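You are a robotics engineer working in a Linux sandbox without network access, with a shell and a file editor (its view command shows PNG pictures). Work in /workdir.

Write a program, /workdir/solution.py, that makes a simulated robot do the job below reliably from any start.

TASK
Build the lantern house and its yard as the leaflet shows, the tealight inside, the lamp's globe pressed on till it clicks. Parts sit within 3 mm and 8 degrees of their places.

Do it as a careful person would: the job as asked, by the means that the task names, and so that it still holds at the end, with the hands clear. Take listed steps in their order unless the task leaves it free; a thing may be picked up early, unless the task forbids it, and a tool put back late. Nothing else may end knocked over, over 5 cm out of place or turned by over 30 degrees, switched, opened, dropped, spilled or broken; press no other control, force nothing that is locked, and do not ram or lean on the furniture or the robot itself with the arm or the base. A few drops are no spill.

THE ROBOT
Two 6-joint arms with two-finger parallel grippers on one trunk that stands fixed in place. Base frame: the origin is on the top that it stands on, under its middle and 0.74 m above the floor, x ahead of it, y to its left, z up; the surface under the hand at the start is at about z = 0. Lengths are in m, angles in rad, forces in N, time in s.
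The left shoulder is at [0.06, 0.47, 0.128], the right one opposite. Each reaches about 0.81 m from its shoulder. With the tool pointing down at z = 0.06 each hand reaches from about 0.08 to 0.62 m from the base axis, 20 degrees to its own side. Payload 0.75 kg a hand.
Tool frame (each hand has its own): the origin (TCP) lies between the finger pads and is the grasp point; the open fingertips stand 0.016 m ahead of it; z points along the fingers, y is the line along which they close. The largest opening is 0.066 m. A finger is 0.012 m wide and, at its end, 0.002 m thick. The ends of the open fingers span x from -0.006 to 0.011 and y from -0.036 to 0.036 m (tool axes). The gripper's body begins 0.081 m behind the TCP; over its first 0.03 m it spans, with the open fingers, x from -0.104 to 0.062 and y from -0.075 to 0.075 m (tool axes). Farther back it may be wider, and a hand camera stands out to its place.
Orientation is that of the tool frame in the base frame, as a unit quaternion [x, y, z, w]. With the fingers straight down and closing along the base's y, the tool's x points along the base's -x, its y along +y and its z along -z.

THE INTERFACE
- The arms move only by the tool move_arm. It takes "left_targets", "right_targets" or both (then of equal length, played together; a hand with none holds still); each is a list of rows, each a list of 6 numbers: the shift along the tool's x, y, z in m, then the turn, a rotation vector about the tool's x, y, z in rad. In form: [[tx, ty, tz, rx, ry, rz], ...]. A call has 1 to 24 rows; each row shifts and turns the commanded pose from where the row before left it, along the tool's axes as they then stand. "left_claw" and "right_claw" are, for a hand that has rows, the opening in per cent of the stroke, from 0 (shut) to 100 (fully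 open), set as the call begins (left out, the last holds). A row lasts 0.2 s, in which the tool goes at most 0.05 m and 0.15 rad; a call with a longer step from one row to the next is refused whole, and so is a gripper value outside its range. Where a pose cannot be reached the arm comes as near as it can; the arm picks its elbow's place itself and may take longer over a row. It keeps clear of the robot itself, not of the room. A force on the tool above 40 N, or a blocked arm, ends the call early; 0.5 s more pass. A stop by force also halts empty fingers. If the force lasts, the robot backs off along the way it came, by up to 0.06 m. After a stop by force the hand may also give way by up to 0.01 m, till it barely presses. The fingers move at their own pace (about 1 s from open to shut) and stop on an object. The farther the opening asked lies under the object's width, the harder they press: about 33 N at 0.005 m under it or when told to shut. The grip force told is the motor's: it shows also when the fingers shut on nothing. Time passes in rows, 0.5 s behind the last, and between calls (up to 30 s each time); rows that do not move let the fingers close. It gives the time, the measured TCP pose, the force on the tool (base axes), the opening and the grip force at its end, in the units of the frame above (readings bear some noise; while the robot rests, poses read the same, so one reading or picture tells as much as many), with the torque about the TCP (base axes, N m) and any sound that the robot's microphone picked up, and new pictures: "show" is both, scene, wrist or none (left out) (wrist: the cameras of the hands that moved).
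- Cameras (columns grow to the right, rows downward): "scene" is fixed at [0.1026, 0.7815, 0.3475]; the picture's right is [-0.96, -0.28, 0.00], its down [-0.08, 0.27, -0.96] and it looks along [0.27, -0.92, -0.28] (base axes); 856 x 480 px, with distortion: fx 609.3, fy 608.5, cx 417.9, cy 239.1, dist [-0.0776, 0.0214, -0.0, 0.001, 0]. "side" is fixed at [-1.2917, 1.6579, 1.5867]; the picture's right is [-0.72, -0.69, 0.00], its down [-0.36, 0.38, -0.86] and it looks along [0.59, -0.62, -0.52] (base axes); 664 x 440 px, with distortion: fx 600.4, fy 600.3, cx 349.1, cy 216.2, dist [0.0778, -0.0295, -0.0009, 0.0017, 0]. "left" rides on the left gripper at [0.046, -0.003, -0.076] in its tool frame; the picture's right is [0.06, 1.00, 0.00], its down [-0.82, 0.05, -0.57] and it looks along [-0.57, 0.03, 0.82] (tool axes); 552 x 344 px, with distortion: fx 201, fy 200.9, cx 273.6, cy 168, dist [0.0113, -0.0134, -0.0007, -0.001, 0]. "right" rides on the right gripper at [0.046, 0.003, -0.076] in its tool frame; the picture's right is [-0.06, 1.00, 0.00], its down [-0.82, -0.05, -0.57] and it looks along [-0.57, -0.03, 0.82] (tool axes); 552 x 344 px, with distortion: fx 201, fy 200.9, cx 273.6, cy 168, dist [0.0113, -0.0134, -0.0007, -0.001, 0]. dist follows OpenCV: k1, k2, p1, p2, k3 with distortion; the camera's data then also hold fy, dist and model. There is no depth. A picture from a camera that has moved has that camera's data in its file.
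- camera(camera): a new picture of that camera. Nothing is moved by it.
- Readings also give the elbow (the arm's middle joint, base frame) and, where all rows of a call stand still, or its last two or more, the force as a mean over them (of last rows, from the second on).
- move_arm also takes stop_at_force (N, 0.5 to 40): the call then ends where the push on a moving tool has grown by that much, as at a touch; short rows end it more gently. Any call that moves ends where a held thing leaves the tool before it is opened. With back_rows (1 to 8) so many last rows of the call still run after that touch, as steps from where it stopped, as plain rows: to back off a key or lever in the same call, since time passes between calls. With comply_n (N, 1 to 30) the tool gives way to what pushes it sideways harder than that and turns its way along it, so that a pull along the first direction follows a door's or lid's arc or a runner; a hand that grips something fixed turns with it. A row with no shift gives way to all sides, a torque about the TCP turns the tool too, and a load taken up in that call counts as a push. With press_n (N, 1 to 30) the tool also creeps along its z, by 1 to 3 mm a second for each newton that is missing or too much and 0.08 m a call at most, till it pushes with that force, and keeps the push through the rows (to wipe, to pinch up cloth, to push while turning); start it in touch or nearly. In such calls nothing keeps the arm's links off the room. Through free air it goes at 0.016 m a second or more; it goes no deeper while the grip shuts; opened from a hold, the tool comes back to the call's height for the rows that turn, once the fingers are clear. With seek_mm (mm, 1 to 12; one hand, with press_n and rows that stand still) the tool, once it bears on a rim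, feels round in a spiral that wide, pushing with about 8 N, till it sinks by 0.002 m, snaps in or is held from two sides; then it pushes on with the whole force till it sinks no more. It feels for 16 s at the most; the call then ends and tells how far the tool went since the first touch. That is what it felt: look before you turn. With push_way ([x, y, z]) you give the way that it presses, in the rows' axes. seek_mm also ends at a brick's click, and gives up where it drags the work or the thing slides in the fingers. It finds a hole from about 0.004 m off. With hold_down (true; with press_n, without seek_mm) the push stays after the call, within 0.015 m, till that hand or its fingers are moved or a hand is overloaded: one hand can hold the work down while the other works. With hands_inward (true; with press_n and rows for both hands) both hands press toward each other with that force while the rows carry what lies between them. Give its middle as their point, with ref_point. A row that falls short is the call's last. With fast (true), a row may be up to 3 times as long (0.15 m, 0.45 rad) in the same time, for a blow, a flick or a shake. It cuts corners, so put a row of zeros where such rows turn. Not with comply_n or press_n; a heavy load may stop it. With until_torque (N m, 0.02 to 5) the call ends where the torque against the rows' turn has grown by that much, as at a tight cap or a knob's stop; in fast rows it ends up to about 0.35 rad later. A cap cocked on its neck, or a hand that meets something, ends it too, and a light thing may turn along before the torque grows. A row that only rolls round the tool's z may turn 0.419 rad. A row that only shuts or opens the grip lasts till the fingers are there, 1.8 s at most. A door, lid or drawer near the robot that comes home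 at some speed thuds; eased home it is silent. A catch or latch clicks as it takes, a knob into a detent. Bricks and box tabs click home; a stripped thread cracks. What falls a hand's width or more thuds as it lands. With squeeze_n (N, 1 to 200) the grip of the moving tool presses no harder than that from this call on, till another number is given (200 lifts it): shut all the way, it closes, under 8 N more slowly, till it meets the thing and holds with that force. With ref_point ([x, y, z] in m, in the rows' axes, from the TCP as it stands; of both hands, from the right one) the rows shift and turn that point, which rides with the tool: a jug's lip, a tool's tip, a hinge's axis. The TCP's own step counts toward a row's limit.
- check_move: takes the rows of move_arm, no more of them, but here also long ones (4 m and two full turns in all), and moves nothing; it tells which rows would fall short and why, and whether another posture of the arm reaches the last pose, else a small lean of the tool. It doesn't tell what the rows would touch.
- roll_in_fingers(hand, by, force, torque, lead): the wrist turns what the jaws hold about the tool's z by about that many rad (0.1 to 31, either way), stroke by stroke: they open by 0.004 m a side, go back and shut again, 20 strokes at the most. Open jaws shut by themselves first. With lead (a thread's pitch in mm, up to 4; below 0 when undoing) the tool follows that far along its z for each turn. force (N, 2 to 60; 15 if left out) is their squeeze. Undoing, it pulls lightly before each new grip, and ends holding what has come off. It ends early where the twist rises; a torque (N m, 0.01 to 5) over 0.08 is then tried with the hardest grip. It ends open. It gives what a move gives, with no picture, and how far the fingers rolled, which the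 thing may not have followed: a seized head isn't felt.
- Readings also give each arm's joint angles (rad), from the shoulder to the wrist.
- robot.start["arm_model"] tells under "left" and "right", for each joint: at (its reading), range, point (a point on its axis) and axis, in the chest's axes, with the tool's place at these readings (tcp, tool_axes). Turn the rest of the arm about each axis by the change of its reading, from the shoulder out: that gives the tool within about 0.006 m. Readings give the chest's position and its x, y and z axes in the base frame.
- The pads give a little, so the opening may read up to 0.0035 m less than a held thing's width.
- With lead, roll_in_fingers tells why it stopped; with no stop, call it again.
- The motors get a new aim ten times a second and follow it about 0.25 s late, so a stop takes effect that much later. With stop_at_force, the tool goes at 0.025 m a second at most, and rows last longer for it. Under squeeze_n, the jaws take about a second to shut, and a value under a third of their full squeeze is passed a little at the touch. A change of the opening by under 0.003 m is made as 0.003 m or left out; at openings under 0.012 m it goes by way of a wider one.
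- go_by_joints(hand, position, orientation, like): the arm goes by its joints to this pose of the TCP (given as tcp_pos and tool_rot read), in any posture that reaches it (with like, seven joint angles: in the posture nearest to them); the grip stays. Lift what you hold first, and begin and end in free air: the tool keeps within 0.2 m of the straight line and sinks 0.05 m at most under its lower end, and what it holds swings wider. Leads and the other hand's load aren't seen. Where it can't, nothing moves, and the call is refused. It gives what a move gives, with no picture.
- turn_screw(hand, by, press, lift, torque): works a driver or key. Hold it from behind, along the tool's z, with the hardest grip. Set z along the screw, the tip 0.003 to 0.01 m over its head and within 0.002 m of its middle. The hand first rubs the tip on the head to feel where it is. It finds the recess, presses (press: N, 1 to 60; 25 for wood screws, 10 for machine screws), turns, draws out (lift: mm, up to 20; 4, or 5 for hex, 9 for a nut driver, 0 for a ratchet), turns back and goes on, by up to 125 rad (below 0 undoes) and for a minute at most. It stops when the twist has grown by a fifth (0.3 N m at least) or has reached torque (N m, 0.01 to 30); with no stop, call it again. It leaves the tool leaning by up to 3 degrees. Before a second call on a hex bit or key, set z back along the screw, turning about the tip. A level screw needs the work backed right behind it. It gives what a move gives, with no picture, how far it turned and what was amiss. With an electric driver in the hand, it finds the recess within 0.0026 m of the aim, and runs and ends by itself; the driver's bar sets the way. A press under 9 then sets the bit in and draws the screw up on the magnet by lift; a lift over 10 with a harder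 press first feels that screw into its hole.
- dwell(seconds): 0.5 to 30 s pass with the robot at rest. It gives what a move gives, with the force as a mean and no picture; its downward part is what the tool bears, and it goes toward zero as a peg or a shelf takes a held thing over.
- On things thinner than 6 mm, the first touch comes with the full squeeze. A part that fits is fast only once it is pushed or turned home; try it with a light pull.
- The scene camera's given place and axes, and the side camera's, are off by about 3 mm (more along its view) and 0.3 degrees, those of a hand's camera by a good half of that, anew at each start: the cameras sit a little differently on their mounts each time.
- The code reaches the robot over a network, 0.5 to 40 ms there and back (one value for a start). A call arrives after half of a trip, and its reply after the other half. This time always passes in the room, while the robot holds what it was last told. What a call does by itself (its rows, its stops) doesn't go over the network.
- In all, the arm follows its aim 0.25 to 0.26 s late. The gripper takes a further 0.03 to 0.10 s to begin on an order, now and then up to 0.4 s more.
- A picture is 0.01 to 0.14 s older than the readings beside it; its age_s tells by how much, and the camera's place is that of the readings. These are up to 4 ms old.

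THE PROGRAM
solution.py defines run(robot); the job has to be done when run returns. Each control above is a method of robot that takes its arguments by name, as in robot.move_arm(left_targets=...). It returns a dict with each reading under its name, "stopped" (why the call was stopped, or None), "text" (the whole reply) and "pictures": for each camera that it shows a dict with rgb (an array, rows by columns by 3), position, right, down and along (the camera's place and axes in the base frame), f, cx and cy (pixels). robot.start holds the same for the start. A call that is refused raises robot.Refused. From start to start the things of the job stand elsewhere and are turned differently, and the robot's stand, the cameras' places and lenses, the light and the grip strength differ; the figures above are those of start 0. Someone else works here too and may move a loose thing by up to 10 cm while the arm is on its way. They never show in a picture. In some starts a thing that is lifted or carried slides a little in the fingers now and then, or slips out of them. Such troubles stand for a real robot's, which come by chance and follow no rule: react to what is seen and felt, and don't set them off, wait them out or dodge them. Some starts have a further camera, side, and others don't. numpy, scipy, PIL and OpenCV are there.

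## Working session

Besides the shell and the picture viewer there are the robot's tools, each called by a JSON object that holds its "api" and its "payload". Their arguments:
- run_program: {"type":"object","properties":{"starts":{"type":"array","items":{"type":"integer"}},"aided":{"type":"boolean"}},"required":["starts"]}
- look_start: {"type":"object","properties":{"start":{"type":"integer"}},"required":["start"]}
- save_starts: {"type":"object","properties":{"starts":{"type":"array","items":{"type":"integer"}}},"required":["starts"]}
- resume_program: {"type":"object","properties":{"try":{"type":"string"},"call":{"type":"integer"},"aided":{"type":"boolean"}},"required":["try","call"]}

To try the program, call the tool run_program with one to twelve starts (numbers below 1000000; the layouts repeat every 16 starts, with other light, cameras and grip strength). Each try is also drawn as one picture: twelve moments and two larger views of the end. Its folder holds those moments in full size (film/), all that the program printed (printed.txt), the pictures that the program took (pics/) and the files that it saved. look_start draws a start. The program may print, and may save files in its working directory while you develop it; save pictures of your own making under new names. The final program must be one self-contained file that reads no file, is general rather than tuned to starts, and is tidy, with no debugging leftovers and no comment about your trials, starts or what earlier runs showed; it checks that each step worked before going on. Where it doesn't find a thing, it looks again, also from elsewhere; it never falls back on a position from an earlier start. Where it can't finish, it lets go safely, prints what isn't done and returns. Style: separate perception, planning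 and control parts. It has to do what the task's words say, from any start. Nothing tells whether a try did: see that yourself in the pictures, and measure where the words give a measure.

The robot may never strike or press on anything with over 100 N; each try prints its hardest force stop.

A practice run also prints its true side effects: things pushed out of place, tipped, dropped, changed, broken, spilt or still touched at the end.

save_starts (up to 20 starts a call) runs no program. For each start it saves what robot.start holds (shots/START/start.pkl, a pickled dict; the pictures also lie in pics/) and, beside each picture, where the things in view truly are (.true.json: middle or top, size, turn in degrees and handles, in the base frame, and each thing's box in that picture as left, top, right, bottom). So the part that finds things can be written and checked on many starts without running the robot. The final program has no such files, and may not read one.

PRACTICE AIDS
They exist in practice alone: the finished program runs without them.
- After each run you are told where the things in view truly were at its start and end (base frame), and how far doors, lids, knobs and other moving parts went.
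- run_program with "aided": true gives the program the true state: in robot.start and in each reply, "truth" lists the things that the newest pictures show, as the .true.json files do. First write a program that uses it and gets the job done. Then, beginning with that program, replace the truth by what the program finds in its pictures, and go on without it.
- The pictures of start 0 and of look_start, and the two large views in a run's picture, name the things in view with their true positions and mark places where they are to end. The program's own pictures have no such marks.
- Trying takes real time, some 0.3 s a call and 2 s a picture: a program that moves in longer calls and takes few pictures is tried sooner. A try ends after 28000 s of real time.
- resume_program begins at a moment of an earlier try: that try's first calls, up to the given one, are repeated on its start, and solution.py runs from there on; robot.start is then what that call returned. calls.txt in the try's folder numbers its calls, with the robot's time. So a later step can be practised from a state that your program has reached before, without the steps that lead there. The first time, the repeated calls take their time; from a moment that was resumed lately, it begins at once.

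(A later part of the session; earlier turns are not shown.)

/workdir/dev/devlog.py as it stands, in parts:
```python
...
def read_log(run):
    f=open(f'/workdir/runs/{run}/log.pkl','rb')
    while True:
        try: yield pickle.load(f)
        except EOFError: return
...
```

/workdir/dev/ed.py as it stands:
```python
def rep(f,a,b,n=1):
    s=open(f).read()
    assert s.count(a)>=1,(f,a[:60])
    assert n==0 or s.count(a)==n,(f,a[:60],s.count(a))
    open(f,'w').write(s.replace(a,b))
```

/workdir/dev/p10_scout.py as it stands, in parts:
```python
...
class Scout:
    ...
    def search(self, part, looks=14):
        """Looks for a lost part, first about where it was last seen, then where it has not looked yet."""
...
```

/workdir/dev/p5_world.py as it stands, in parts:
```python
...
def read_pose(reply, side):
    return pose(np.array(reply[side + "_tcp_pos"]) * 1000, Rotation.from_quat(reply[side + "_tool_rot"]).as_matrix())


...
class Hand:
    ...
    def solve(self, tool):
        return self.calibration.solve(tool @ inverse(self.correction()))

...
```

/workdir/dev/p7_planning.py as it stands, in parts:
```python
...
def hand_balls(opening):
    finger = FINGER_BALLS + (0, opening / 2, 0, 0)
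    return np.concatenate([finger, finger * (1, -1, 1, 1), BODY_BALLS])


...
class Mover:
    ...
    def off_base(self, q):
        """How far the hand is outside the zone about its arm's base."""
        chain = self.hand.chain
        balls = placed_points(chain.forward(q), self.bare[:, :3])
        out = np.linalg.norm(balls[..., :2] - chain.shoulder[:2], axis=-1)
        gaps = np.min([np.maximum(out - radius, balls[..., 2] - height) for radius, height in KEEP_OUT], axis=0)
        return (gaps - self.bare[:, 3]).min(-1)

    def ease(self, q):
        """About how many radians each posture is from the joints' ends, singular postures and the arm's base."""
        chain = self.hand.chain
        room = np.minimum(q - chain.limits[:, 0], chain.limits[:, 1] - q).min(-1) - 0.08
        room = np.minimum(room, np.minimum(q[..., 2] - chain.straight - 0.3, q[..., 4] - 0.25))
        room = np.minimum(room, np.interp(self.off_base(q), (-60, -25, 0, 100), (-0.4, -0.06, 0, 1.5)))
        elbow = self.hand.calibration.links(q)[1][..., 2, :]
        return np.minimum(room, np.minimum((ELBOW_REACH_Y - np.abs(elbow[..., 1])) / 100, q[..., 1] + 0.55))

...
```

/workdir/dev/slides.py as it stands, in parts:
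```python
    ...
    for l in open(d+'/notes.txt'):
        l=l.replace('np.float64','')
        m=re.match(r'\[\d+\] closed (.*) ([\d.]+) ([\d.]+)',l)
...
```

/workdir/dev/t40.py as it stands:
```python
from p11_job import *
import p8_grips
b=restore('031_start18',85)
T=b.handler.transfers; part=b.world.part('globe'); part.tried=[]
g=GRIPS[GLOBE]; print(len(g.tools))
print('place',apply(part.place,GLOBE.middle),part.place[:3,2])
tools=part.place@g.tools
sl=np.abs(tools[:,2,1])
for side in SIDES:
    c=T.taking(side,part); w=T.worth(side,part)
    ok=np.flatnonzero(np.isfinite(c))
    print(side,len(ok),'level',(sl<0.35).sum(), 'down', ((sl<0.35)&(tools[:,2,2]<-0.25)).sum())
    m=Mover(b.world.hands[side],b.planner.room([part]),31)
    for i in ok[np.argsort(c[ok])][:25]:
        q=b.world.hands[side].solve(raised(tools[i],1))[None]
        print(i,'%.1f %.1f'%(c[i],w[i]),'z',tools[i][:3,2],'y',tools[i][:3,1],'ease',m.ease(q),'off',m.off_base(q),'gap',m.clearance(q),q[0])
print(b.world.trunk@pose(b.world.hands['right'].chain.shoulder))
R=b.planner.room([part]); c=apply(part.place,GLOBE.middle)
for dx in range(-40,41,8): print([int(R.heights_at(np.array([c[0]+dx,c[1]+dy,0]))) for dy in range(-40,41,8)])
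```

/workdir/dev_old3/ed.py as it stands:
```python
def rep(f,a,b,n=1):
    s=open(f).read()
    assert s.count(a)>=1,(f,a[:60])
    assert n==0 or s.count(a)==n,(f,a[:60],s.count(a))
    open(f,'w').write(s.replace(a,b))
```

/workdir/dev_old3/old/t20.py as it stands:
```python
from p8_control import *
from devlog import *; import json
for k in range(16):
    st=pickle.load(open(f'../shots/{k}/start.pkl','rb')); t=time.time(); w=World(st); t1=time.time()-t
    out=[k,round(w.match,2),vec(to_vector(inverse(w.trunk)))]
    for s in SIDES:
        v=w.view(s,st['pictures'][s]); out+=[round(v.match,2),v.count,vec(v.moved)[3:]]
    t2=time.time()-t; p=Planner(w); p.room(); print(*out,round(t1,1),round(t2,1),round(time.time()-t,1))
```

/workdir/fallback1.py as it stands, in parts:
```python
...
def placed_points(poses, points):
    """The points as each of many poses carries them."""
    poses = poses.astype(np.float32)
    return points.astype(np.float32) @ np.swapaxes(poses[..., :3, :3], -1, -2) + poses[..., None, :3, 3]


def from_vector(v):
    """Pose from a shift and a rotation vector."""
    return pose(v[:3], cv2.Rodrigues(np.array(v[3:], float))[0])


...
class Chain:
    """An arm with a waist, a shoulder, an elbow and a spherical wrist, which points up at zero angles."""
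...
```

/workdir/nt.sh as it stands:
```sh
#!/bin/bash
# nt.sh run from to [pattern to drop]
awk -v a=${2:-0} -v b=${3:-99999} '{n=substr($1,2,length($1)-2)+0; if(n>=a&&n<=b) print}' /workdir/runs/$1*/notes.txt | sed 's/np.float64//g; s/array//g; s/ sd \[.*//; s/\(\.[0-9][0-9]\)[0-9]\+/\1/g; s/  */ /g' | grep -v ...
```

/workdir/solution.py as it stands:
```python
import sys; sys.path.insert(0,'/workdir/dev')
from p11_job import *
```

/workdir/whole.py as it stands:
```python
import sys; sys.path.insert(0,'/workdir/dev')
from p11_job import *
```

```bash
cd /workdir; ./nt.sh 032_start98 34 175 'dark|home' | cut -c1-150 | awk 'NR<=48 || /^\[1(3[0-9]|[4-7][0-9])\]/' | head -110; grep -n "def plate_solids" -A16 dev/p2_models.py; grep -n "def tealight_solids" -A6 dev/p2_models.py
```

```text
[34] closed tealight 36.40 37
[38] view 11 right m 0.75 n 580 [-0.01, -0.0, 486.0, 0.0, 0.0, 0.02]
[40] view 12 left m 0.86 n 464 [0.02, -0.01, 368.0, 0.0, 0.0, 0.01]
[40] fit tealight m 0.81 n 168 [-0.11, -0.18, 0.2, 0.54, -1.28, 0.01]
[41] miss [ 2.96 -1.69 -1.82]
[42] miss [-1.2 0.42 -2.1 ]
[43] miss [ 0.63 1.68 -1.89]
[44] miss [-0.29 -1.48 -2.24]
[45] miss [-0.55 0.16 -3.45]
[46] miss [1.15 0.67 2.51]
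[47] miss [-0.97 -0.52 -3.61]
[48] miss [ 1.06 -1.03 0.79]
[49] lower 27.00 [0.07 0.09 5.28]
[51] wiggled [0.57 2.04 3.8 ]
[53] wiggled [-1.11 0.9 3.85]
[54] view 13 right m 0.76 n 613 [-0.02, -0.01, 514.0, 0.0, 0.0, 0.02]
[55] view 14 left m 0.87 n 492 [-0.03, 0.01, 404.0, 0.0, 0.0, -0.01]
[55] fit tealight m 0.74 n 151 [0.31, -0.31, -0.68, 1.95, -1.62, 0.08]
[55] set tealight 2 [-0.04, 1.25, 8.12, 1.77, -2.02, -0.0]
[57] view 15 right m 0.68 n 506 [-0.04, -0.0, 437.0, 0.0, 0.0, 0.04]
[58] view 16 left m 0.86 n 488 [-0.04, 0.01, 399.0, 0.0, 0.0, -0.01]
[58] fit tealight m 0.76 n 166 [0.45, 0.42, 0.71, -2.33, 3.34, 0.25]
[59] miss [-2.06 1.08 -1.38]
[60] miss [-0.05 0.71 -0.43]
[61] miss [0.57 0.29 2.88]
[62] miss [ 0.34 -0.08 -0.16]
[63] lower 27.00 [-0.19 -0.5 4.66]
[65] wiggled [-1.75 0.03 3.87]
[67] wiggled [0.18 1.07 7.06]
[68] view 17 right m 0.79 n 646 [-0.03, -0.0, 555.0, 0.0, 0.0, 0.02]
[69] view 18 left m 0.86 n 493 [-0.01, -0.0, 409.0, 0.0, 0.0, -0.01]
[69] fit tealight m 0.78 n 155 [-0.76, -0.43, 1.26, 1.64, -3.28, -0.54]
[69] set tealight 2 [1.72, 1.0, 10.83, 1.92, -3.37, -0.0]
[71] view 19 right m 0.74 n 567 [-0.05, -0.01, 462.0, 0.0, 0.0, 0.03]
[72] view 20 left m 0.86 n 491 [-0.02, 0.0, 408.0, 0.0, 0.0, -0.01]
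[72] fit tealight m 0.76 n 165 [0.56, 0.54, -1.23, -2.24, 2.92, 0.47]
[73] miss [-0.47 0.5 -1.29]
[74] miss [-0.69 -0.63 3.56]
[75] miss [ 0.22 -0.34 1.76]
[76] miss [-0.73 -0.79 -3.68]
[77] miss [-0.07 -0.23 -0.94]
[78] lower 27.00 [-0.18 1.04 2.63]
[79] view 21 right m 0.78 n 630 [-0.02, -0.0, 543.0, 0.0, 0.0, 0.03]
[80] view 22 left m 0.88 n 498 [-0.05, 0.02, 413.0, 0.0, 0.0, -0.03]
[80] fit tealight m 0.81 n 162 [-0.78, -0.6, 1.57, 2.55, -2.77, -0.39]
[80] set tealight 2 [1.58, 1.61, 6.35, 2.72, -2.6, -0.0]
[82] view 23 right m 0.76 n 558 [-0.05, -0.02, 453.0, 0.0, 0.0, 0.04]
[83] view 24 left m 0.87 n 497 [-0.05, 0.03, 408.0, 0.0, 0.0, -0.03]
[130] view 34 left m 0.90 n 506 [-0.04, 0.01, 420.0, 0.0, 0.0, -0.02]
[130] fit tealight m 0.78 n 149 [0.28, -0.22, 0.88, 1.04, -0.93, -0.28]
[130] set tealight 2 [1.34, -1.22, 6.16, 0.56, -2.94, -0.0]
[132] view 35 right m 0.76 n 587 [-0.06, -0.0, 482.0, 0.0, 0.0, 0.03]
[133] view 36 left m 0.90 n 515 [-0.04, 0.01, 429.0, 0.0, 0.0, -0.02]
[133] fit tealight m 0.84 n 166 [-0.37, 0.15, -0.89, 0.07, -0.02, -0.37]
[133] TROUBLE the tealight did not go in 
[133] ===== trouble 708s
[139] view 37 right m 0.80 n 629 [-0.06, -0.0, 524.0, 0.0, 0.0, -0.03]
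[141] view 38 left m 0.84 n 453 [-0.01, -0.02, 358.0, 0.0, 0.0, -0.05]
[141] fit tealight m 0.76 n 180 [-0.18, -0.43, 0.32, 0.43, -0.03, -0.44]
[142] miss [ 2.58 -0.03 -1.27]
[143] miss [-0.9 -0.64 -1.37]
[144] miss [ 1.12 -0.26 -1.84]
[145] miss [-2.06 -0.04 -1.14]
[146] miss [-0.92 -0.75 -0.23]
[147] miss [ 1.53 0.13 -1.67]
[148] miss [-0.4 0.06 1.13]
[149] lower 27.00 [-0.51 1.25 -0.68]
[150] view 39 right m 0.81 n 621 [-0.04, -0.01, 548.0, 0.0, 0.0, -0.01]
[151] view 40 left m 0.84 n 437 [-0.01, -0.02, 352.0, 0.0, 0.0, -0.07]
[151] fit tealight m 0.79 n 143 [0.36, 0.03, 0.36, 1.03, -1.05, 0.04]
[151] set tealight 2 [0.28, -0.74, 1.72, 0.97, -0.93, 0.0]
[154] view 41 right m 0.80 n 687 [-0.06, -0.01, 500.0, 0.0, 0.0, -0.03]
[155] view 42 left m 0.86 n 507 [-0.02, 0.0, 411.0, 0.0, 0.0, -0.04]
[155] fit tealight m 0.86 n 151 [0.07, -0.52, 0.59, -0.11, -0.03, 0.04]
[155] RESULT tealight [0.56 0.59 0.12]
[155] ===== lamp post 795s
[155] plan lamp post right 1.38 direct 1.38 [ 0. -0. 38.] [-0.18 0.18 -0.97]
[158] view 43 right m 0.94 n 305 [-0.1, -0.14, 88.0, 0.0, 0.0, -0.03]
[158] fit lamp post m 0.98 n 64 [-0.01, -0.28, 0.28, -0.02, 0.1, 0.09]
[160] miss [ 0.61 -1.31 -0.71]
[161] miss [ 1.62 -1.18 -1.87]
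[162] miss [-0.17 1.19 0.51]
[163] miss [0.42 0.39 1.58]
[164] closed lamp post 7.30 8.20
[168] view 44 right m 0.91 n 449 [-0.08, -0.04, 353.0, 0.0, 0.0, -0.07]
[170] view 45 left m 0.85 n 515 [-0.05, -0.03, 396.0, 0.0, 0.0, -0.09]
[170] fit lamp post m 0.94 n 63 [1.33, -0.23, -1.52, -0.54, 0.08, 0.13]
[171] miss [ 1.77 -1.64 -2.12]
[172] miss [-0.19 0.2 1.56]
[173] miss [ 0.91 -0.08 -1.74]
[174] miss [-0.24 -1.04 0.96]
[175] miss [-1.17 0.49 -1.24]
72:def plate_solids():
73-    corners = [(74.5, 119.5), (-74.5, 119.5), (-74.5, -119.5), (74.5, -119.5)]
74-    outline = [p for k, (x, y) in enumerate(corners) for p in arc(x, y, 10.5, 90 * k, 90 * k + 90, 4)]
75-    solids = [prism(outline, MAT_TOP - PLATE_TOP, 0, "snow", "rim"), patch(arc(*LAMP_HOLE, 3.25), 0, "hole"),
76-              patch(rectangle(-45, 0, 74.2, 24.2), 0, "path"),
77-              lathe([(22.1, 0), (22.1, 4.8), (19, 4.8), (19, 0)], "brass").moved(shift(HOUSE_X))]
78-    solids += [patch(rectangle(x, y, 4.6, 16.6), 0, "hole") for x, y in FIR_SLOTS]
79-    solids += [patch(rectangle(0, 0, 30.6, 4.6), 0, "hole").moved(shift(x, y) @ turn(Z, a)) for x, y, a in FENCE_SLOTS]
80-    for a, b in ((1, 1), (1, -1), (-1, 1), (-1, -1)):
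81-        post = shift(HOUSE_X + 32 * a, 40 * b)
82-        solids.append(block(0, 0, 15, 15, 0, WALL_HEIGHT, "snow", "post").moved(post))
83-        solids += [patch(rectangle(0, 31, 5.7, 62), 7.5, "groove").moved(post @ turn(Z, facing) @ UPRIGHT)
84-                   for facing in (90 - 90 * b, -90 * a)]
85-    return [solid.moved(shift(z=PLATE_TOP)) for solid in solids]
86-
87-
88-def holder_solids():
54:def tealight_solids():
55-    profile = [(0, 0), (18.5, 0), (18.5, 17.3), (2.2, 17.3), (4.2, 22), (3.2, 28.5), (0.3, 35)]
56-    return [lathe(profile, ["cup", "wax", "cup"] + ["flame"] * 3, 32)]
57-
58-
59-def chimney_solids():
60-    profile = [(0, 6), (3.3, 6), (3.3, 0), (8, 0), (8, 21.6), (9.3, 21.6), (9.3, 26.5), (3.2, 26.5), (3.2, 21), (0, 21)]
```

```bash
cd /workdir/dev; cat t20.py | head -30; sed -n 120,127p p2_models.py; grep -n "HAND_BLOCKS" -A3 p2_models.py | head -12
```

```text
from vw import *
import sys
run=sys.argv[1]; a,b=map(int,sys.argv[2:4])
n=0; cmd={}
for name,kw,r,t in read_log(run):
    if name=='start':
        cmd={s:read_pose(r,s) for s in SIDES}; continue
    if name=='mark': continue
    n+=1
    for s in SIDES:
        for row in kw.get(s+'_targets',[]): cmd[s]=cmd[s]@from_vector(np.array(row)*(1000,1000,1000,1,1,1))
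    s=[s for s in SIDES if s+'_targets' in kw][0]
    if a<=n<=b:
        print(n,s,len(kw[s+'_targets']),vec(to_vector(inverse(cmd[s])@read_pose(r,s))),np.round(r[s+'_joint angles'],2),read_pose(r,s)[:3,3].round(),extra(r))
    if r['stopped'] or 'as far as' in r['text']: cmd[s]=read_pose(r,s)
                         block(0, side * 16.5, 40, 24, -73, -61, "arm")], 1e3) for side in (1, -1)}
HAND_BLOCKS = ((0, 0, 56, 148, -97, -73), (-81, 0, 56, 48, -136, -83), (-38, 0, 30, 30, -132, -97),
               (46, 0, 32, 30, -106, -77), (0, 0, 50, 62, -225, -97))
HAND_BODY = Shape([block(*size, "arm") for size in HAND_BLOCKS], 1e3)
LINK = Shape([block(0, 0, 75, 90, -35, 335, "arm")], 1e3)
ARM_BASE = Shape([prism(arc(0, 0, 107, 22.5, 382.5, 8), -128, -108, "arm"),
                  lathe([(0, -108), (66, -108), (66, 30), (0, 30)], "arm", 12)], 1e3)
TRUNK = Shape([lathe([(0, 0), (48, 0), (48, 70), (25, 110), (25, 400), (0, 400)], "arm", 8)], 1e3)
121:HAND_BLOCKS = ((0, 0, 56, 148, -97, -73), (-81, 0, 56, 48, -136, -83), (-38, 0, 30, 30, -132, -97),
122-               (46, 0, 32, 30, -106, -77), (0, 0, 50, 62, -225, -97))
123:HAND_BODY = Shape([block(*size, "arm") for size in HAND_BLOCKS], 1e3)
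124-LINK = Shape([block(0, 0, 75, 90, -35, 335, "arm")], 1e3)
125-ARM_BASE = Shape([prism(arc(0, 0, 107, 22.5, 382.5, 8), -128, -108, "arm"),
126-                  lathe([(0, -108), (66, -108), (66, 30), (0, 30)], "arm", 12)], 1e3)
```

```bash
cd /workdir/dev; cat > t41.py <<'EOF'
from p11_job import *
import sys,re,glob,os
class R0: pass
for run in sys.argv[1:]:
    n=0; worst=[]
    for name,kw,r,t in read_log(run):
        if name=='start':
            cmd={s:read_pose(r,s) for s in SIDES}; ch={s:Chain(r,s) for s in SIDES}; op={s:66 for s in SIDES}; continue
        if name=='mark': continue
        n+=1
        s=[s for s in SIDES if s+'_targets' in kw][0]
        P=[]
        for row in kw[s+'_targets']:
            cmd[s]=cmd[s]@from_vector(np.array(row)*(1000,1000,1000,1,1,1)); P.append(cmd[s])
        o=max(op[s],r[s+'_grip_width']*1000); op[s]=r[s+'_grip_width']*1000
        B=hand_balls(o); balls=placed_points(np.array(P),B[:,:3]); out=np.linalg.norm(balls[...,:2]-ch[s].shoulder[:2],axis=-1)
        G=np.array([np.maximum(out-rad,balls[...,2]-h) for rad,h in KEEP_OUT]).min(0)-B[:,3]
        off=G.min(1)
        if r['stopped'] or 'as far as' in r['text']:
            k=int(re.search(r'row (\d+)',r['text']).group(1))-1
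            i=G[k].argmin()
            print(run,n,'FAIL row',k,'op %.0f'%o,'off',off[max(0,k-2):k+1],'ball',i,'r,z',out[k,i].round(),balls[k,i,2].round(),'q',ch[s].solve(P[k]))
            cmd[s]=read_pose(r,s)
        elif off.min()<0:
            k=off.argmin(); i=G[k].argmin(); worst.append((round(off.min(),1),n,round(o),i,out[k,i].round(),balls[k,i,2].round(),ch[s].solve(P[k])))
    for w in sorted(worst,key=lambda w:w[0])[:2]: print(run,'ok',*w)
EOF
python3 t41.py 031_start18 032_start18 032_start114 032_start98 032_start107 031_start75 2>&1 | sed 's/np.float64//g' | cut -c1-170
```

```text
Traceback (most recent call last):
  File "/workdir/dev/t41.py", line 6, in <module>
    for name,kw,r,t in read_log(run):
                       ^^^^^^^^
NameError: name 'read_log' is not defined. Did you mean: 'read_pose'?
```

```bash
cd /workdir/dev; sed -i 's/^import sys,re,glob,os/import sys,re,glob,os\nfrom devlog import read_log/' t41.py; python3 t41.py 031_start18 032_start18 032_start114 032_start98 032_start107 031_start75 2>&1 | sed 's/np.float64//g' | cut -c1-170
```

```text
031_start18 85 FAIL row 17 op 66 off [ -9.65 -12.08 -15.26] ball 3 r,z 120.0 99.0 q [ 0.36 -0.34  2.54 -0.09  1.19 -1.  ]
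031_start18 95 FAIL row 11 op 66 off [ 23.82  -4.09 -18.84] ball 3 r,z 122.0 91.0 q [ 0.31 -0.35  2.57 -0.08  1.14 -0.83]
031_start18 105 FAIL row 11 op 66 off [ 28.86   1.38 -14.3 ] ball 3 r,z 127.0 92.0 q [ 0.31 -0.33  2.55 -0.07  1.15 -0.84]
031_start18 115 FAIL row 11 op 66 off [ 25.88  -1.19 -14.78] ball 3 r,z 126.0 93.0 q [ 0.33 -0.33  2.55 -0.06  1.16 -0.84]
031_start18 125 FAIL row 11 op 66 off [ 26.65  -0.05 -15.09] ball 3 r,z 126.0 91.0 q [ 0.32 -0.33  2.56 -0.07  1.15 -0.84]
031_start18 135 FAIL row 11 op 66 off [ 28.27  -0.28 -14.99] ball 3 r,z 126.0 94.0 q [ 0.32 -0.34  2.55 -0.07  1.16 -0.83]
031_start18 145 FAIL row 11 op 66 off [ 26.13  -0.25 -14.89] ball 3 r,z 126.0 92.0 q [ 0.31 -0.34  2.56 -0.08  1.15 -0.84]
032_start18 107 FAIL row 6 op 45 off [-1.8  -4.02 -4.19] ball 4 r,z 143.0 80.0 q [ 0.31 -0.3   2.66 -0.08  1.01 -0.17]
032_start18 126 FAIL row 0 op 45 off [-9.86] ball 3 r,z 131.0 87.0 q [-0.11 -0.34  2.61  0.2   1.12 -0.98]
032_start18 141 FAIL row 18 op 45 off [ -7.67  -9.57 -10.79] ball 3 r,z 130.0 94.0 q [ 0.53 -0.31  2.54 -0.19  1.22 -0.68]
032_start18 ok -8.4 123 45 3 133.0 93.0 [-0.12 -0.36  2.6   0.2   1.14 -0.98]
032_start18 ok -8.4 125 45 3 133.0 93.0 [-0.12 -0.36  2.6   0.2   1.14 -0.98]
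032_start114 101 FAIL row 5 op 36 off [-0.71 -2.28 -4.38] ball 4 r,z 143.0 85.0 q [ 0.36 -0.31  2.65 -0.1   1.05 -0.12]
032_start114 ok -1.8 120 36 0 123.0 28.0 [ 0.52 -0.13  2.53 -0.18  1.21 -0.18]
032_start114 ok -1.7 121 36 0 123.0 10.0 [ 0.52 -0.06  2.54 -0.19  1.14 -0.16]
032_start98 ok -4.5 199 40 0 121.0 7.0 [ 0.51 -0.05  2.55 -0.19  1.13 -0.18]
032_start98 ok -4.4 197 40 0 121.0 11.0 [ 0.5  -0.06  2.54 -0.18  1.15 -0.18]
032_start107 ok -11.3 106 36 0 114.0 16.0 [ 1.39 -0.04  2.54  0.03  1.2  -0.2 ]
032_start107 ok -10.4 105 36 0 115.0 24.0 [ 1.39 -0.07  2.53  0.04  1.24 -0.19]
031_start75 ok -10.1 93 40 5 115.0 11.0 [ 1.45 -0.08  2.57  0.01  1.15  0.14]
031_start75 ok -10.0 92 40 5 115.0 14.0 [ 1.45 -0.09  2.56  0.03  1.16  0.15]
```

```bash
cd /workdir/dev; cat > e1.py <<'EOF'
from ed import rep
f='p7_planning.py'
rep(f,"return (gaps - self.bare[:, 3]).min(-1)","return (gaps - 1.2 * self.bare[:, 3]).min(-1)")
rep(f,"(-60, -25, 0, 100), (-0.4, -0.06, 0, 1.5)","(-60, -20, 0, 100), (-0.4, -0.06, 0, 1.5)")
EOF
python3 e1.py; python3 t40.py | head -12 | cut -c1-170; cd ..; grep -h "plan " runs/02[569]*/notes.txt | sed 's/^\[[0-9]*\] plan //' | awk '{n=0; for(i=1;i<=NF;i++) if($i=="direct") n=i; if ($(n-1)!=$(n+1)) print}' | cut -c1-60; grep -h TROUBLE runs/02[569]*/notes.txt | sed 's/^\[[0-9]*\] //' | cut -c1-90 | sort | uniq -c | sort -rn | head -30
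```

```text
6912
place [-231.48 -408.19    9.13] [-0.28 -0.85  0.44]
left 0 level 2208 down 920
right 18 level 2208 down 920
4261 8.5 inf z [-0.33 -0.35 -0.88] y [-0.75  0.66  0.02] ease [-0.01] off [-3.9] gap [1.] [ 0.52 -0.06  2.56 -0.2   1.09 -0.23]
3109 9.7 inf z [-0.33 -0.35 -0.88] y [-0.75  0.66  0.02] ease [-0.01] off [-2.51] gap [3.] [ 0.52 -0.07  2.55 -0.2   1.1  -0.23]
6519 10.0 inf z [-0.34 -0.14 -0.93] y [-0.43  0.9   0.02] ease [-0.01] off [-3.55] gap [1.] [ 0.31 -0.14  2.59 -0.07  1.04 -0.1 ]
5367 11.2 inf z [-0.34 -0.14 -0.93] y [-0.43  0.9   0.02] ease [-0.] off [-1.4] gap [3.] [ 0.31 -0.15  2.58 -0.07  1.05 -0.1 ]
4258 11.5 inf z [-0.46 -0.51 -0.72] y [ 0.75 -0.66 -0.02] ease [-0.01] off [-1.06] gap [0.] [ 0.57  0.13  2.45 -0.23  1.27  2.98]
3106 11.9 inf z [-0.46 -0.51 -0.72] y [ 0.75 -0.66 -0.02] ease [-0.01] off [0.43] gap [1.] [ 0.57  0.13  2.44 -0.23  1.28  2.98]
4260 12.6 inf z [-0.33 -0.35 -0.88] y [ 0.75 -0.66 -0.02] ease [-0.03] off [-9.21] gap [0.] [ 0.51 -0.09  2.57 -0.21  1.1   2.91]
3108 12.8 inf z [-0.33 -0.35 -0.88] y [ 0.75 -0.66 -0.02] ease [-0.02] off [-8.19] gap [1.] [ 0.51 -0.1   2.57 -0.21  1.11  2.91]
pointed fir half 1 right 10.63 direct inf [ 0.  0. 62.] [-0.
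globe right 14.75 direct inf [ 0.  -0.   2.3] [ 0. -0.  1.]
globe right 14.77 direct inf [ 0.  -0.   2.3] [ 0. -0.  1.]
pointed fir half 1 right 11.01 direct inf [ 9.  0. 56.] [-0.
wall 3 left 11.54 direct inf [-8.  0. 52.] [ 0.61 -0.   -0.7
     11 TROUBLE the right arm was stopped: None 
      5 TROUBLE no grip on the globe is in reach 
      5 TROUBLE no clear way for the left hand to take over the pointed fir half 1 
      3 TROUBLE the globe did not go in 
      2 TROUBLE the hole of the globe was not seen 
      1 TROUBLE the wall 4 does not seem to be where it was 
      1 TROUBLE the tealight has slid too far in the fingers 
      1 TROUBLE the tabbed fir half 1 does not seem to be where it was 
      1 TROUBLE the right arm was stopped: stopped in row 8 (right hand): the force on the tool pa
      1 TROUBLE the right arm was stopped: stopped in row 7 (right hand): the held thing left the 
      1 TROUBLE the pointed fir half 1 has slid too far in the fingers 
      1 TROUBLE the globe does not seem to be where it was 
      1 TROUBLE no place to put the globe down 
      1 TROUBLE no clear way for the right hand to take over the tealight 
```

```bash
cd /workdir; grep -l -E "plan (pointed fir half 1|wall 3).*direct inf|take over" runs/02[569]*/notes.txt; cp whole.py solution.py
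```

```text
runs/026_start67/notes.txt
runs/026_start72/notes.txt
runs/026_start75/notes.txt
runs/026_start78/notes.txt
```

{"api": "run_program", "payload": {"starts": [115,120,123,126,130,116,117,127]}}

```text
start 115: the program ran to its end; ended at 1413 s after 651 calls; force stops 0; side effects: none; picture: runs/033_start115/film.png
truly, at the start (base frame, m): battery tealight middle [0.031, -0.14, 0.018], turned 52.0 degrees; door wall middle [0.214, 0.336, 0.041], turned -90.0 degrees; two window wall middle [0.282, 0.336, 0.041], turned -90.0 degrees; short wall middle [0.35, 0.336, 0.041], turned -90.0 degrees; short wall middle [0.418, 0.336, 0.041], turned -90.0 degrees; picket fence middle [0.214, 0.226, 0.031], turned -90.0 degrees; picket fence middle [0.282, 0.226, 0.031], turned -90.0 degrees; picket fence middle [0.35, 0.226, 0.031], turned -90.0 degrees; tabbed fir half middle [0.285, -0.199, 0.052], turned -90.0 degrees; pointed fir half middle [0.284, -0.304, 0.049], turned -90.0 degrees; tabbed fir half middle [0.353, -0.199, 0.052], turned -90.0 degrees; pointed fir half middle [0.352, -0.304, 0.049], turned -90.0 degrees; tabbed fir half middle [0.421, -0.199, 0.052], turned -90.0 degrees; pointed fir half middle [0.42, -0.304, 0.049], turned -90.0 degrees; lamp post middle [0.204, -0.244, 0.052], turned -90.0 degrees; snowy roof middle [0.183, 0.095, 0.042], turned 16.0 degrees
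truly, at the end (base frame, m): battery tealight middle [0.404, 0.016, 0.043], turned -77.0 degrees; door wall middle [0.372, 0.016, 0.057], turned 90.0 degrees; two window wall middle [0.436, 0.016, 0.057], turned 90.0 degrees; short wall middle [0.404, -0.024, 0.057], turned 180.0 degrees; short wall middle [0.405, 0.056, 0.057], turned -180.0 degrees; picket fence middle [0.302, 0.108, 0.035], turned -90.0 degrees; picket fence middle [0.302, 0.05, 0.035], turned -90.0 degrees; picket fence middle [0.348, 0.132, 0.035], turned -180.0 degrees; tabbed fir half middle [0.417, 0.111, 0.056], turned -90.0 degrees; pointed fir half middle [0.417, 0.111, 0.065], turned 180.0 degrees; tabbed fir half middle [0.417, -0.079, 0.056], turned 90.0 degrees; pointed fir half middle [0.417, -0.079, 0.065], turned 0.0 degrees; tabbed fir half middle [0.332, -0.079, 0.056], turned -90.0 degrees; pointed fir half middle [0.332, -0.079, 0.065], turned 0.0 degrees; lamp post middle [0.314, -0.016, 0.056], turned 48.0 degrees; snowy roof middle [0.405, 0.016, 0.115], turned -90.0 degrees
Setback: the chimney has slid too far in the fingers.
The lantern house and its yard are built.

start 120: the program ran to its end; ended at 1919 s after 866 calls; force stops 0; side effects: none; picture: runs/033_start120/film.png
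truly, at the start (base frame, m): battery tealight middle [0.225, -0.197, 0.027], turned 50.0 degrees; door wall middle [0.264, 0.286, 0.041], turned -90.0 degrees; two window wall middle [0.332, 0.286, 0.041], turned -90.0 degrees; short wall middle [0.4, 0.286, 0.041], turned -90.0 degrees; short wall middle [0.468, 0.286, 0.041], turned -90.0 degrees; picket fence middle [0.264, 0.176, 0.031], turned -90.0 degrees; picket fence middle [0.332, 0.176, 0.031], turned -90.0 degrees; picket fence middle [0.4, 0.176, 0.031], turned -90.0 degrees; tabbed fir half middle [0.335, -0.249, 0.052], turned -90.0 degrees; pointed fir half middle [0.334, -0.354, 0.049], turned -90.0 degrees; tabbed fir half middle [0.403, -0.249, 0.052], turned -90.0 degrees; pointed fir half middle [0.402, -0.354, 0.049], turned -90.0 degrees; tabbed fir half middle [0.471, -0.249, 0.052], turned -90.0 degrees; pointed fir half middle [0.47, -0.354, 0.049], turned -90.0 degrees; lamp post middle [0.254, -0.294, 0.052], turned -90.0 degrees; snowy roof middle [0.25, 0.042, 0.042], turned 47.0 degrees
truly, at the end (base frame, m): battery tealight middle [0.455, -0.033, 0.043], turned -46.0 degrees; door wall middle [0.423, -0.034, 0.057], turned 90.0 degrees; two window wall middle [0.487, -0.033, 0.057], turned 90.0 degrees; short wall middle [0.455, -0.073, 0.057], turned -180.0 degrees; short wall middle [0.455, 0.006, 0.057], turned 180.0 degrees; picket fence middle [0.353, 0.059, 0.035], turned -90.0 degrees; picket fence middle [0.353, 0.0, 0.035], turned 90.0 degrees; picket fence middle [0.399, 0.082, 0.035], turned 0.0 degrees; tabbed fir half middle [0.468, 0.062, 0.056], turned -90.0 degrees; pointed fir half middle [0.468, 0.062, 0.065], turned -1.0 degrees; tabbed fir half middle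 [0.468, -0.129, 0.056], turned -90.0 degrees; pointed fir half middle [0.468, -0.129, 0.065], turned 0.0 degrees; tabbed fir half middle [0.383, -0.128, 0.056], turned -91.0 degrees; pointed fir half middle [0.383, -0.128, 0.065], turned 179.0 degrees; lamp post middle [0.365, -0.065, 0.056], turned 59.0 degrees; snowy roof middle [0.456, -0.034, 0.115], turned -90.0 degrees
Setback: the tealight did not go in.
The lantern house and its yard are built.

start 123: the program ran to its end; ended at 1430 s after 671 calls; force stops 0; side effects: none; picture: runs/033_start123/film.png
truly, at the start (base frame, m): battery tealight middle [0.139, -0.189, 0.024], turned -63.0 degrees; door wall middle [0.214, 0.336, 0.041], turned -90.0 degrees; two window wall middle [0.282, 0.336, 0.041], turned -90.0 degrees; short wall middle [0.35, 0.336, 0.041], turned -90.0 degrees; short wall middle [0.418, 0.336, 0.041], turned -90.0 degrees; picket fence middle [0.214, 0.226, 0.031], turned -90.0 degrees; picket fence middle [0.282, 0.226, 0.031], turned -90.0 degrees; picket fence middle [0.35, 0.226, 0.031], turned -90.0 degrees; tabbed fir half middle [0.284, -0.199, 0.052], turned -90.0 degrees; pointed fir half middle [0.284, -0.304, 0.049], turned -90.0 degrees; tabbed fir half middle [0.352, -0.199, 0.052], turned -90.0 degrees; pointed fir half middle [0.352, -0.304, 0.049], turned -90.0 degrees; tabbed fir half middle [0.42, -0.199, 0.052], turned -90.0 degrees; pointed fir half middle [0.42, -0.304, 0.049], turned -90.0 degrees; lamp post middle [0.204, -0.244, 0.052], turned -90.0 degrees; snowy roof middle [0.197, 0.022, 0.042], turned 93.0 degrees
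truly, at the end (base frame, m): battery tealight middle [0.404, 0.016, 0.043], turned -156.0 degrees; door wall middle [0.372, 0.016, 0.057], turned 90.0 degrees; two window wall middle [0.436, 0.016, 0.057], turned 90.0 degrees; short wall middle [0.405, -0.024, 0.057], turned -180.0 degrees; short wall middle [0.405, 0.056, 0.057], turned 180.0 degrees; picket fence middle [0.303, 0.108, 0.035], turned -90.0 degrees; picket fence middle [0.302, 0.05, 0.035], turned -90.0 degrees; picket fence middle [0.349, 0.132, 0.035], turned 180.0 degrees; tabbed fir half middle [0.418, 0.111, 0.056], turned -90.0 degrees; pointed fir half middle [0.418, 0.111, 0.065], turned 179.0 degrees; tabbed fir half middle [0.418, -0.078, 0.056], turned 90.0 degrees; pointed fir half middle [0.418, -0.078, 0.065], turned 0.0 degrees; tabbed fir half middle [0.333, -0.079, 0.056], turned -90.0 degrees; pointed fir half middle [0.332, -0.079, 0.065], turned 0.0 degrees; lamp post middle [0.315, -0.016, 0.056], turned 45.0 degrees; snowy roof middle [0.405, 0.016, 0.115], turned -90.0 degrees
Setback: the right arm was stopped: out of reach.
The lantern house and its yard are built.

start 126: the program ran to its end; ended at 1516 s after 688 calls; force stops 0; side effects: none; picture: runs/033_start126/film.png
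truly, at the start (base frame, m): battery tealight middle [0.189, -0.287, 0.023], turned 85.0 degrees; door wall middle [0.264, 0.236, 0.041], turned -90.0 degrees; two window wall middle [0.332, 0.236, 0.041], turned -90.0 degrees; short wall middle [0.4, 0.236, 0.041], turned -90.0 degrees; short wall middle [0.468, 0.236, 0.041], turned -90.0 degrees; picket fence middle [0.264, 0.126, 0.031], turned -90.0 degrees; picket fence middle [0.332, 0.126, 0.031], turned -90.0 degrees; picket fence middle [0.4, 0.126, 0.031], turned -90.0 degrees; tabbed fir half middle [0.334, -0.299, 0.052], turned -90.0 degrees; pointed fir half middle [0.334, -0.404, 0.049], turned -90.0 degrees; tabbed fir half middle [0.402, -0.299, 0.052], turned -90.0 degrees; pointed fir half middle [0.402, -0.404, 0.049], turned -90.0 degrees; tabbed fir half middle [0.47, -0.299, 0.052], turned -90.0 degrees; pointed fir half middle [0.47, -0.404, 0.049], turned -90.0 degrees; lamp post middle [0.254, -0.344, 0.052], turned -90.0 degrees; snowy roof middle [0.167, 0.002, 0.038], turned 58.0 degrees
truly, at the end (base frame, m): battery tealight middle [0.454, -0.084, 0.043], turned -21.0 degrees; door wall middle [0.422, -0.083, 0.057], turned 90.0 degrees; two window wall middle [0.486, -0.084, 0.057], turned 90.0 degrees; short wall middle [0.453, -0.124, 0.057], turned 0.0 degrees; short wall middle [0.454, -0.044, 0.057], turned -180.0 degrees; picket fence middle [0.352, 0.008, 0.035], turned 90.0 degrees; picket fence middle [0.352, -0.05, 0.035], turned -90.0 degrees; picket fence middle [0.398, 0.032, 0.035], turned 0.0 degrees; tabbed fir half middle [0.466, 0.011, 0.056], turned 90.0 degrees; pointed fir half middle [0.467, 0.012, 0.065], turned 0.0 degrees; tabbed fir half middle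 [0.467, -0.179, 0.056], turned 90.0 degrees; pointed fir half middle [0.467, -0.179, 0.065], turned 0.0 degrees; tabbed fir half middle [0.382, -0.179, 0.056], turned -90.0 degrees; pointed fir half middle [0.382, -0.179, 0.065], turned -180.0 degrees; lamp post middle [0.364, -0.116, 0.056], turned 18.0 degrees; snowy roof middle [0.454, -0.084, 0.115], turned -90.0 degrees
The lantern house and its yard are built.

start 130: the program ran to its end; ended at 1581 s after 723 calls; force stops 0; side effects: none; picture: runs/033_start130/film.png
truly, at the start (base frame, m): battery tealight middle [0.12, -0.183, 0.018], turned 74.0 degrees; door wall middle [0.264, 0.286, 0.041], turned -90.0 degrees; two window wall middle [0.332, 0.286, 0.041], turned -90.0 degrees; short wall middle [0.4, 0.286, 0.041], turned -90.0 degrees; short wall middle [0.468, 0.286, 0.041], turned -90.0 degrees; picket fence middle [0.264, 0.176, 0.031], turned -90.0 degrees; picket fence middle [0.332, 0.176, 0.031], turned -90.0 degrees; picket fence middle [0.4, 0.176, 0.031], turned -90.0 degrees; tabbed fir half middle [0.335, -0.249, 0.052], turned -90.0 degrees; pointed fir half middle [0.334, -0.354, 0.049], turned -90.0 degrees; tabbed fir half middle [0.403, -0.249, 0.052], turned -90.0 degrees; pointed fir half middle [0.402, -0.354, 0.049], turned -90.0 degrees; tabbed fir half middle [0.471, -0.249, 0.052], turned -90.0 degrees; pointed fir half middle [0.47, -0.354, 0.049], turned -90.0 degrees; lamp post middle [0.254, -0.294, 0.052], turned -90.0 degrees; snowy roof middle [0.257, -0.028, 0.042], turned 70.0 degrees
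truly, at the end (base frame, m): battery tealight middle [0.453, -0.033, 0.043], turned -145.0 degrees; door wall middle [0.422, -0.034, 0.057], turned 90.0 degrees; two window wall middle [0.486, -0.033, 0.057], turned 90.0 degrees; short wall middle [0.454, -0.073, 0.057], turned 180.0 degrees; short wall middle [0.454, 0.007, 0.057], turned 0.0 degrees; picket fence middle [0.352, 0.058, 0.035], turned -90.0 degrees; picket fence middle [0.352, 0.001, 0.035], turned 90.0 degrees; picket fence middle [0.398, 0.083, 0.035], turned 0.0 degrees; tabbed fir half middle [0.467, 0.061, 0.056], turned 90.0 degrees; pointed fir half middle [0.467, 0.061, 0.065], turned 0.0 degrees; tabbed fir half middle [0.467, -0.129, 0.056], turned 90.0 degrees; pointed fir half middle [0.467, -0.129, 0.065], turned 5.0 degrees; tabbed fir half middle [0.382, -0.128, 0.056], turned -90.0 degrees; pointed fir half middle [0.382, -0.128, 0.065], turned 0.0 degrees; lamp post middle [0.363, -0.065, 0.056], turned 61.0 degrees; snowy roof middle [0.454, -0.033, 0.115], turned -90.0 degrees
The lantern house and its yard are built.

start 116: the program ran to its end; ended at 1358 s after 635 calls; force stops 0; side effects: none; picture: runs/033_start116/film.png
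truly, at the start (base frame, m): battery tealight middle [0.061, -0.21, 0.018], turned 71.0 degrees; door wall middle [0.214, 0.286, 0.041], turned -90.0 degrees; two window wall middle [0.282, 0.286, 0.041], turned -90.0 degrees; short wall middle [0.35, 0.286, 0.041], turned -90.0 degrees; short wall middle [0.418, 0.286, 0.041], turned -90.0 degrees; picket fence middle [0.214, 0.176, 0.031], turned -90.0 degrees; picket fence middle [0.282, 0.176, 0.031], turned -90.0 degrees; picket fence middle [0.35, 0.176, 0.031], turned -90.0 degrees; tabbed fir half middle [0.284, -0.249, 0.052], turned -90.0 degrees; pointed fir half middle [0.284, -0.354, 0.049], turned -90.0 degrees; tabbed fir half middle [0.352, -0.249, 0.052], turned -90.0 degrees; pointed fir half middle [0.352, -0.354, 0.049], turned -90.0 degrees; tabbed fir half middle [0.42, -0.249, 0.052], turned -90.0 degrees; pointed fir half middle [0.42, -0.354, 0.049], turned -90.0 degrees; lamp post middle [0.204, -0.294, 0.052], turned -90.0 degrees; snowy roof middle [0.117, 0.062, 0.038], turned -76.0 degrees
truly, at the end (base frame, m): battery tealight middle [0.405, -0.035, 0.043], turned -92.0 degrees; door wall middle [0.372, -0.034, 0.057], turned 90.0 degrees; two window wall middle [0.436, -0.035, 0.057], turned 90.0 degrees; short wall middle [0.404, -0.074, 0.057], turned 180.0 degrees; short wall middle [0.405, 0.006, 0.057], turned 180.0 degrees; picket fence middle [0.302, 0.058, 0.035], turned -90.0 degrees; picket fence middle [0.302, 0.0, 0.035], turned -90.0 degrees; picket fence middle [0.349, 0.082, 0.035], turned 0.0 degrees; tabbed fir half middle [0.417, 0.061, 0.056], turned 90.0 degrees; pointed fir half middle [0.417, 0.061, 0.065], turned 1.0 degrees; tabbed fir half middle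 [0.417, -0.129, 0.056], turned 90.0 degrees; pointed fir half middle [0.417, -0.129, 0.065], turned 0.0 degrees; tabbed fir half middle [0.332, -0.129, 0.056], turned -90.0 degrees; pointed fir half middle [0.332, -0.129, 0.065], turned 0.0 degrees; lamp post middle [0.314, -0.066, 0.056], turned 75.0 degrees; snowy roof middle [0.405, -0.035, 0.115], turned -90.0 degrees
The lantern house and its yard are built.

start 117: the program ran to its end; ended at 1585 s after 759 calls; force stops 0; side effects: none; picture: runs/033_start117/film.png
truly, at the start (base frame, m): battery tealight middle [0.155, -0.2, 0.027], turned -162.0 degrees; door wall middle [0.214, 0.286, 0.041], turned -90.0 degrees; two window wall middle [0.282, 0.286, 0.041], turned -90.0 degrees; short wall middle [0.35, 0.286, 0.041], turned -90.0 degrees; short wall middle [0.418, 0.286, 0.041], turned -90.0 degrees; picket fence middle [0.214, 0.176, 0.031], turned -90.0 degrees; picket fence middle [0.282, 0.176, 0.031], turned -90.0 degrees; picket fence middle [0.35, 0.176, 0.031], turned -90.0 degrees; tabbed fir half middle [0.285, -0.249, 0.052], turned -90.0 degrees; pointed fir half middle [0.284, -0.354, 0.049], turned -90.0 degrees; tabbed fir half middle [0.353, -0.249, 0.052], turned -90.0 degrees; pointed fir half middle [0.352, -0.354, 0.049], turned -90.0 degrees; tabbed fir half middle [0.421, -0.249, 0.052], turned -90.0 degrees; pointed fir half middle [0.42, -0.354, 0.049], turned -90.0 degrees; lamp post middle [0.204, -0.294, 0.052], turned -90.0 degrees; snowy roof middle [0.15, 0.043, 0.042], turned 131.0 degrees
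truly, at the end (base frame, m): battery tealight middle [0.404, -0.034, 0.043], turned -7.0 degrees; door wall middle [0.373, -0.034, 0.057], turned 90.0 degrees; two window wall middle [0.436, -0.034, 0.057], turned 90.0 degrees; short wall middle [0.404, -0.073, 0.057], turned 180.0 degrees; short wall middle [0.404, 0.006, 0.057], turned 180.0 degrees; picket fence middle [0.302, 0.058, 0.035], turned -90.0 degrees; picket fence middle [0.302, 0.0, 0.035], turned -90.0 degrees; picket fence middle [0.349, 0.083, 0.035], turned 0.0 degrees; tabbed fir half middle [0.417, 0.061, 0.056], turned 89.0 degrees; pointed fir half middle [0.417, 0.061, 0.065], turned 2.0 degrees; tabbed fir half middle [0.417, -0.129, 0.056], turned 90.0 degrees; pointed fir half middle [0.417, -0.129, 0.065], turned -180.0 degrees; tabbed fir half middle [0.332, -0.129, 0.056], turned -90.0 degrees; pointed fir half middle [0.332, -0.129, 0.065], turned 0.0 degrees; lamp post middle [0.315, -0.066, 0.056], turned -27.0 degrees; snowy roof middle [0.405, -0.033, 0.115], turned -90.0 degrees
The lantern house and its yard are built.

start 127: the program ran to its end; ended at 1418 s after 646 calls; force stops 0; side effects: none; picture: runs/033_start127/film.png
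truly, at the start (base frame, m): battery tealight middle [0.241, -0.28, 0.027], turned -112.0 degrees; door wall middle [0.264, 0.236, 0.041], turned -90.0 degrees; two window wall middle [0.332, 0.236, 0.041], turned -90.0 degrees; short wall middle [0.4, 0.236, 0.041], turned -90.0 degrees; short wall middle [0.468, 0.236, 0.041], turned -90.0 degrees; picket fence middle [0.264, 0.126, 0.031], turned -90.0 degrees; picket fence middle [0.332, 0.126, 0.031], turned -90.0 degrees; picket fence middle [0.4, 0.126, 0.031], turned -90.0 degrees; tabbed fir half middle [0.335, -0.299, 0.052], turned -90.0 degrees; pointed fir half middle [0.334, -0.404, 0.049], turned -90.0 degrees; tabbed fir half middle [0.403, -0.299, 0.052], turned -90.0 degrees; pointed fir half middle [0.402, -0.404, 0.049], turned -90.0 degrees; tabbed fir half middle [0.471, -0.299, 0.052], turned -90.0 degrees; pointed fir half middle [0.47, -0.404, 0.049], turned -90.0 degrees; lamp post middle [0.254, -0.344, 0.052], turned -90.0 degrees; snowy roof middle [0.237, -0.021, 0.042], turned 111.0 degrees
truly, at the end (base frame, m): battery tealight middle [0.454, -0.083, 0.043], turned 72.0 degrees; door wall middle [0.422, -0.084, 0.057], turned 90.0 degrees; two window wall middle [0.486, -0.083, 0.057], turned 90.0 degrees; short wall middle [0.454, -0.124, 0.057], turned 0.0 degrees; short wall middle [0.454, -0.043, 0.057], turned 180.0 degrees; picket fence middle [0.352, 0.008, 0.035], turned -90.0 degrees; picket fence middle [0.352, -0.05, 0.035], turned 90.0 degrees; picket fence middle [0.398, 0.032, 0.035], turned 0.0 degrees; tabbed fir half middle [0.467, 0.011, 0.056], turned 90.0 degrees; pointed fir half middle [0.467, 0.012, 0.065], turned 0.0 degrees; tabbed fir half middle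 [0.467, -0.178, 0.056], turned 90.0 degrees; pointed fir half middle [0.467, -0.179, 0.065], turned 0.0 degrees; tabbed fir half middle [0.382, -0.178, 0.056], turned -90.0 degrees; pointed fir half middle [0.382, -0.179, 0.065], turned -180.0 degrees; lamp post middle [0.364, -0.116, 0.056], turned 1.0 degrees; snowy roof middle [0.454, -0.083, 0.115], turned -90.0 degrees
The lantern house and its yard are built.
```

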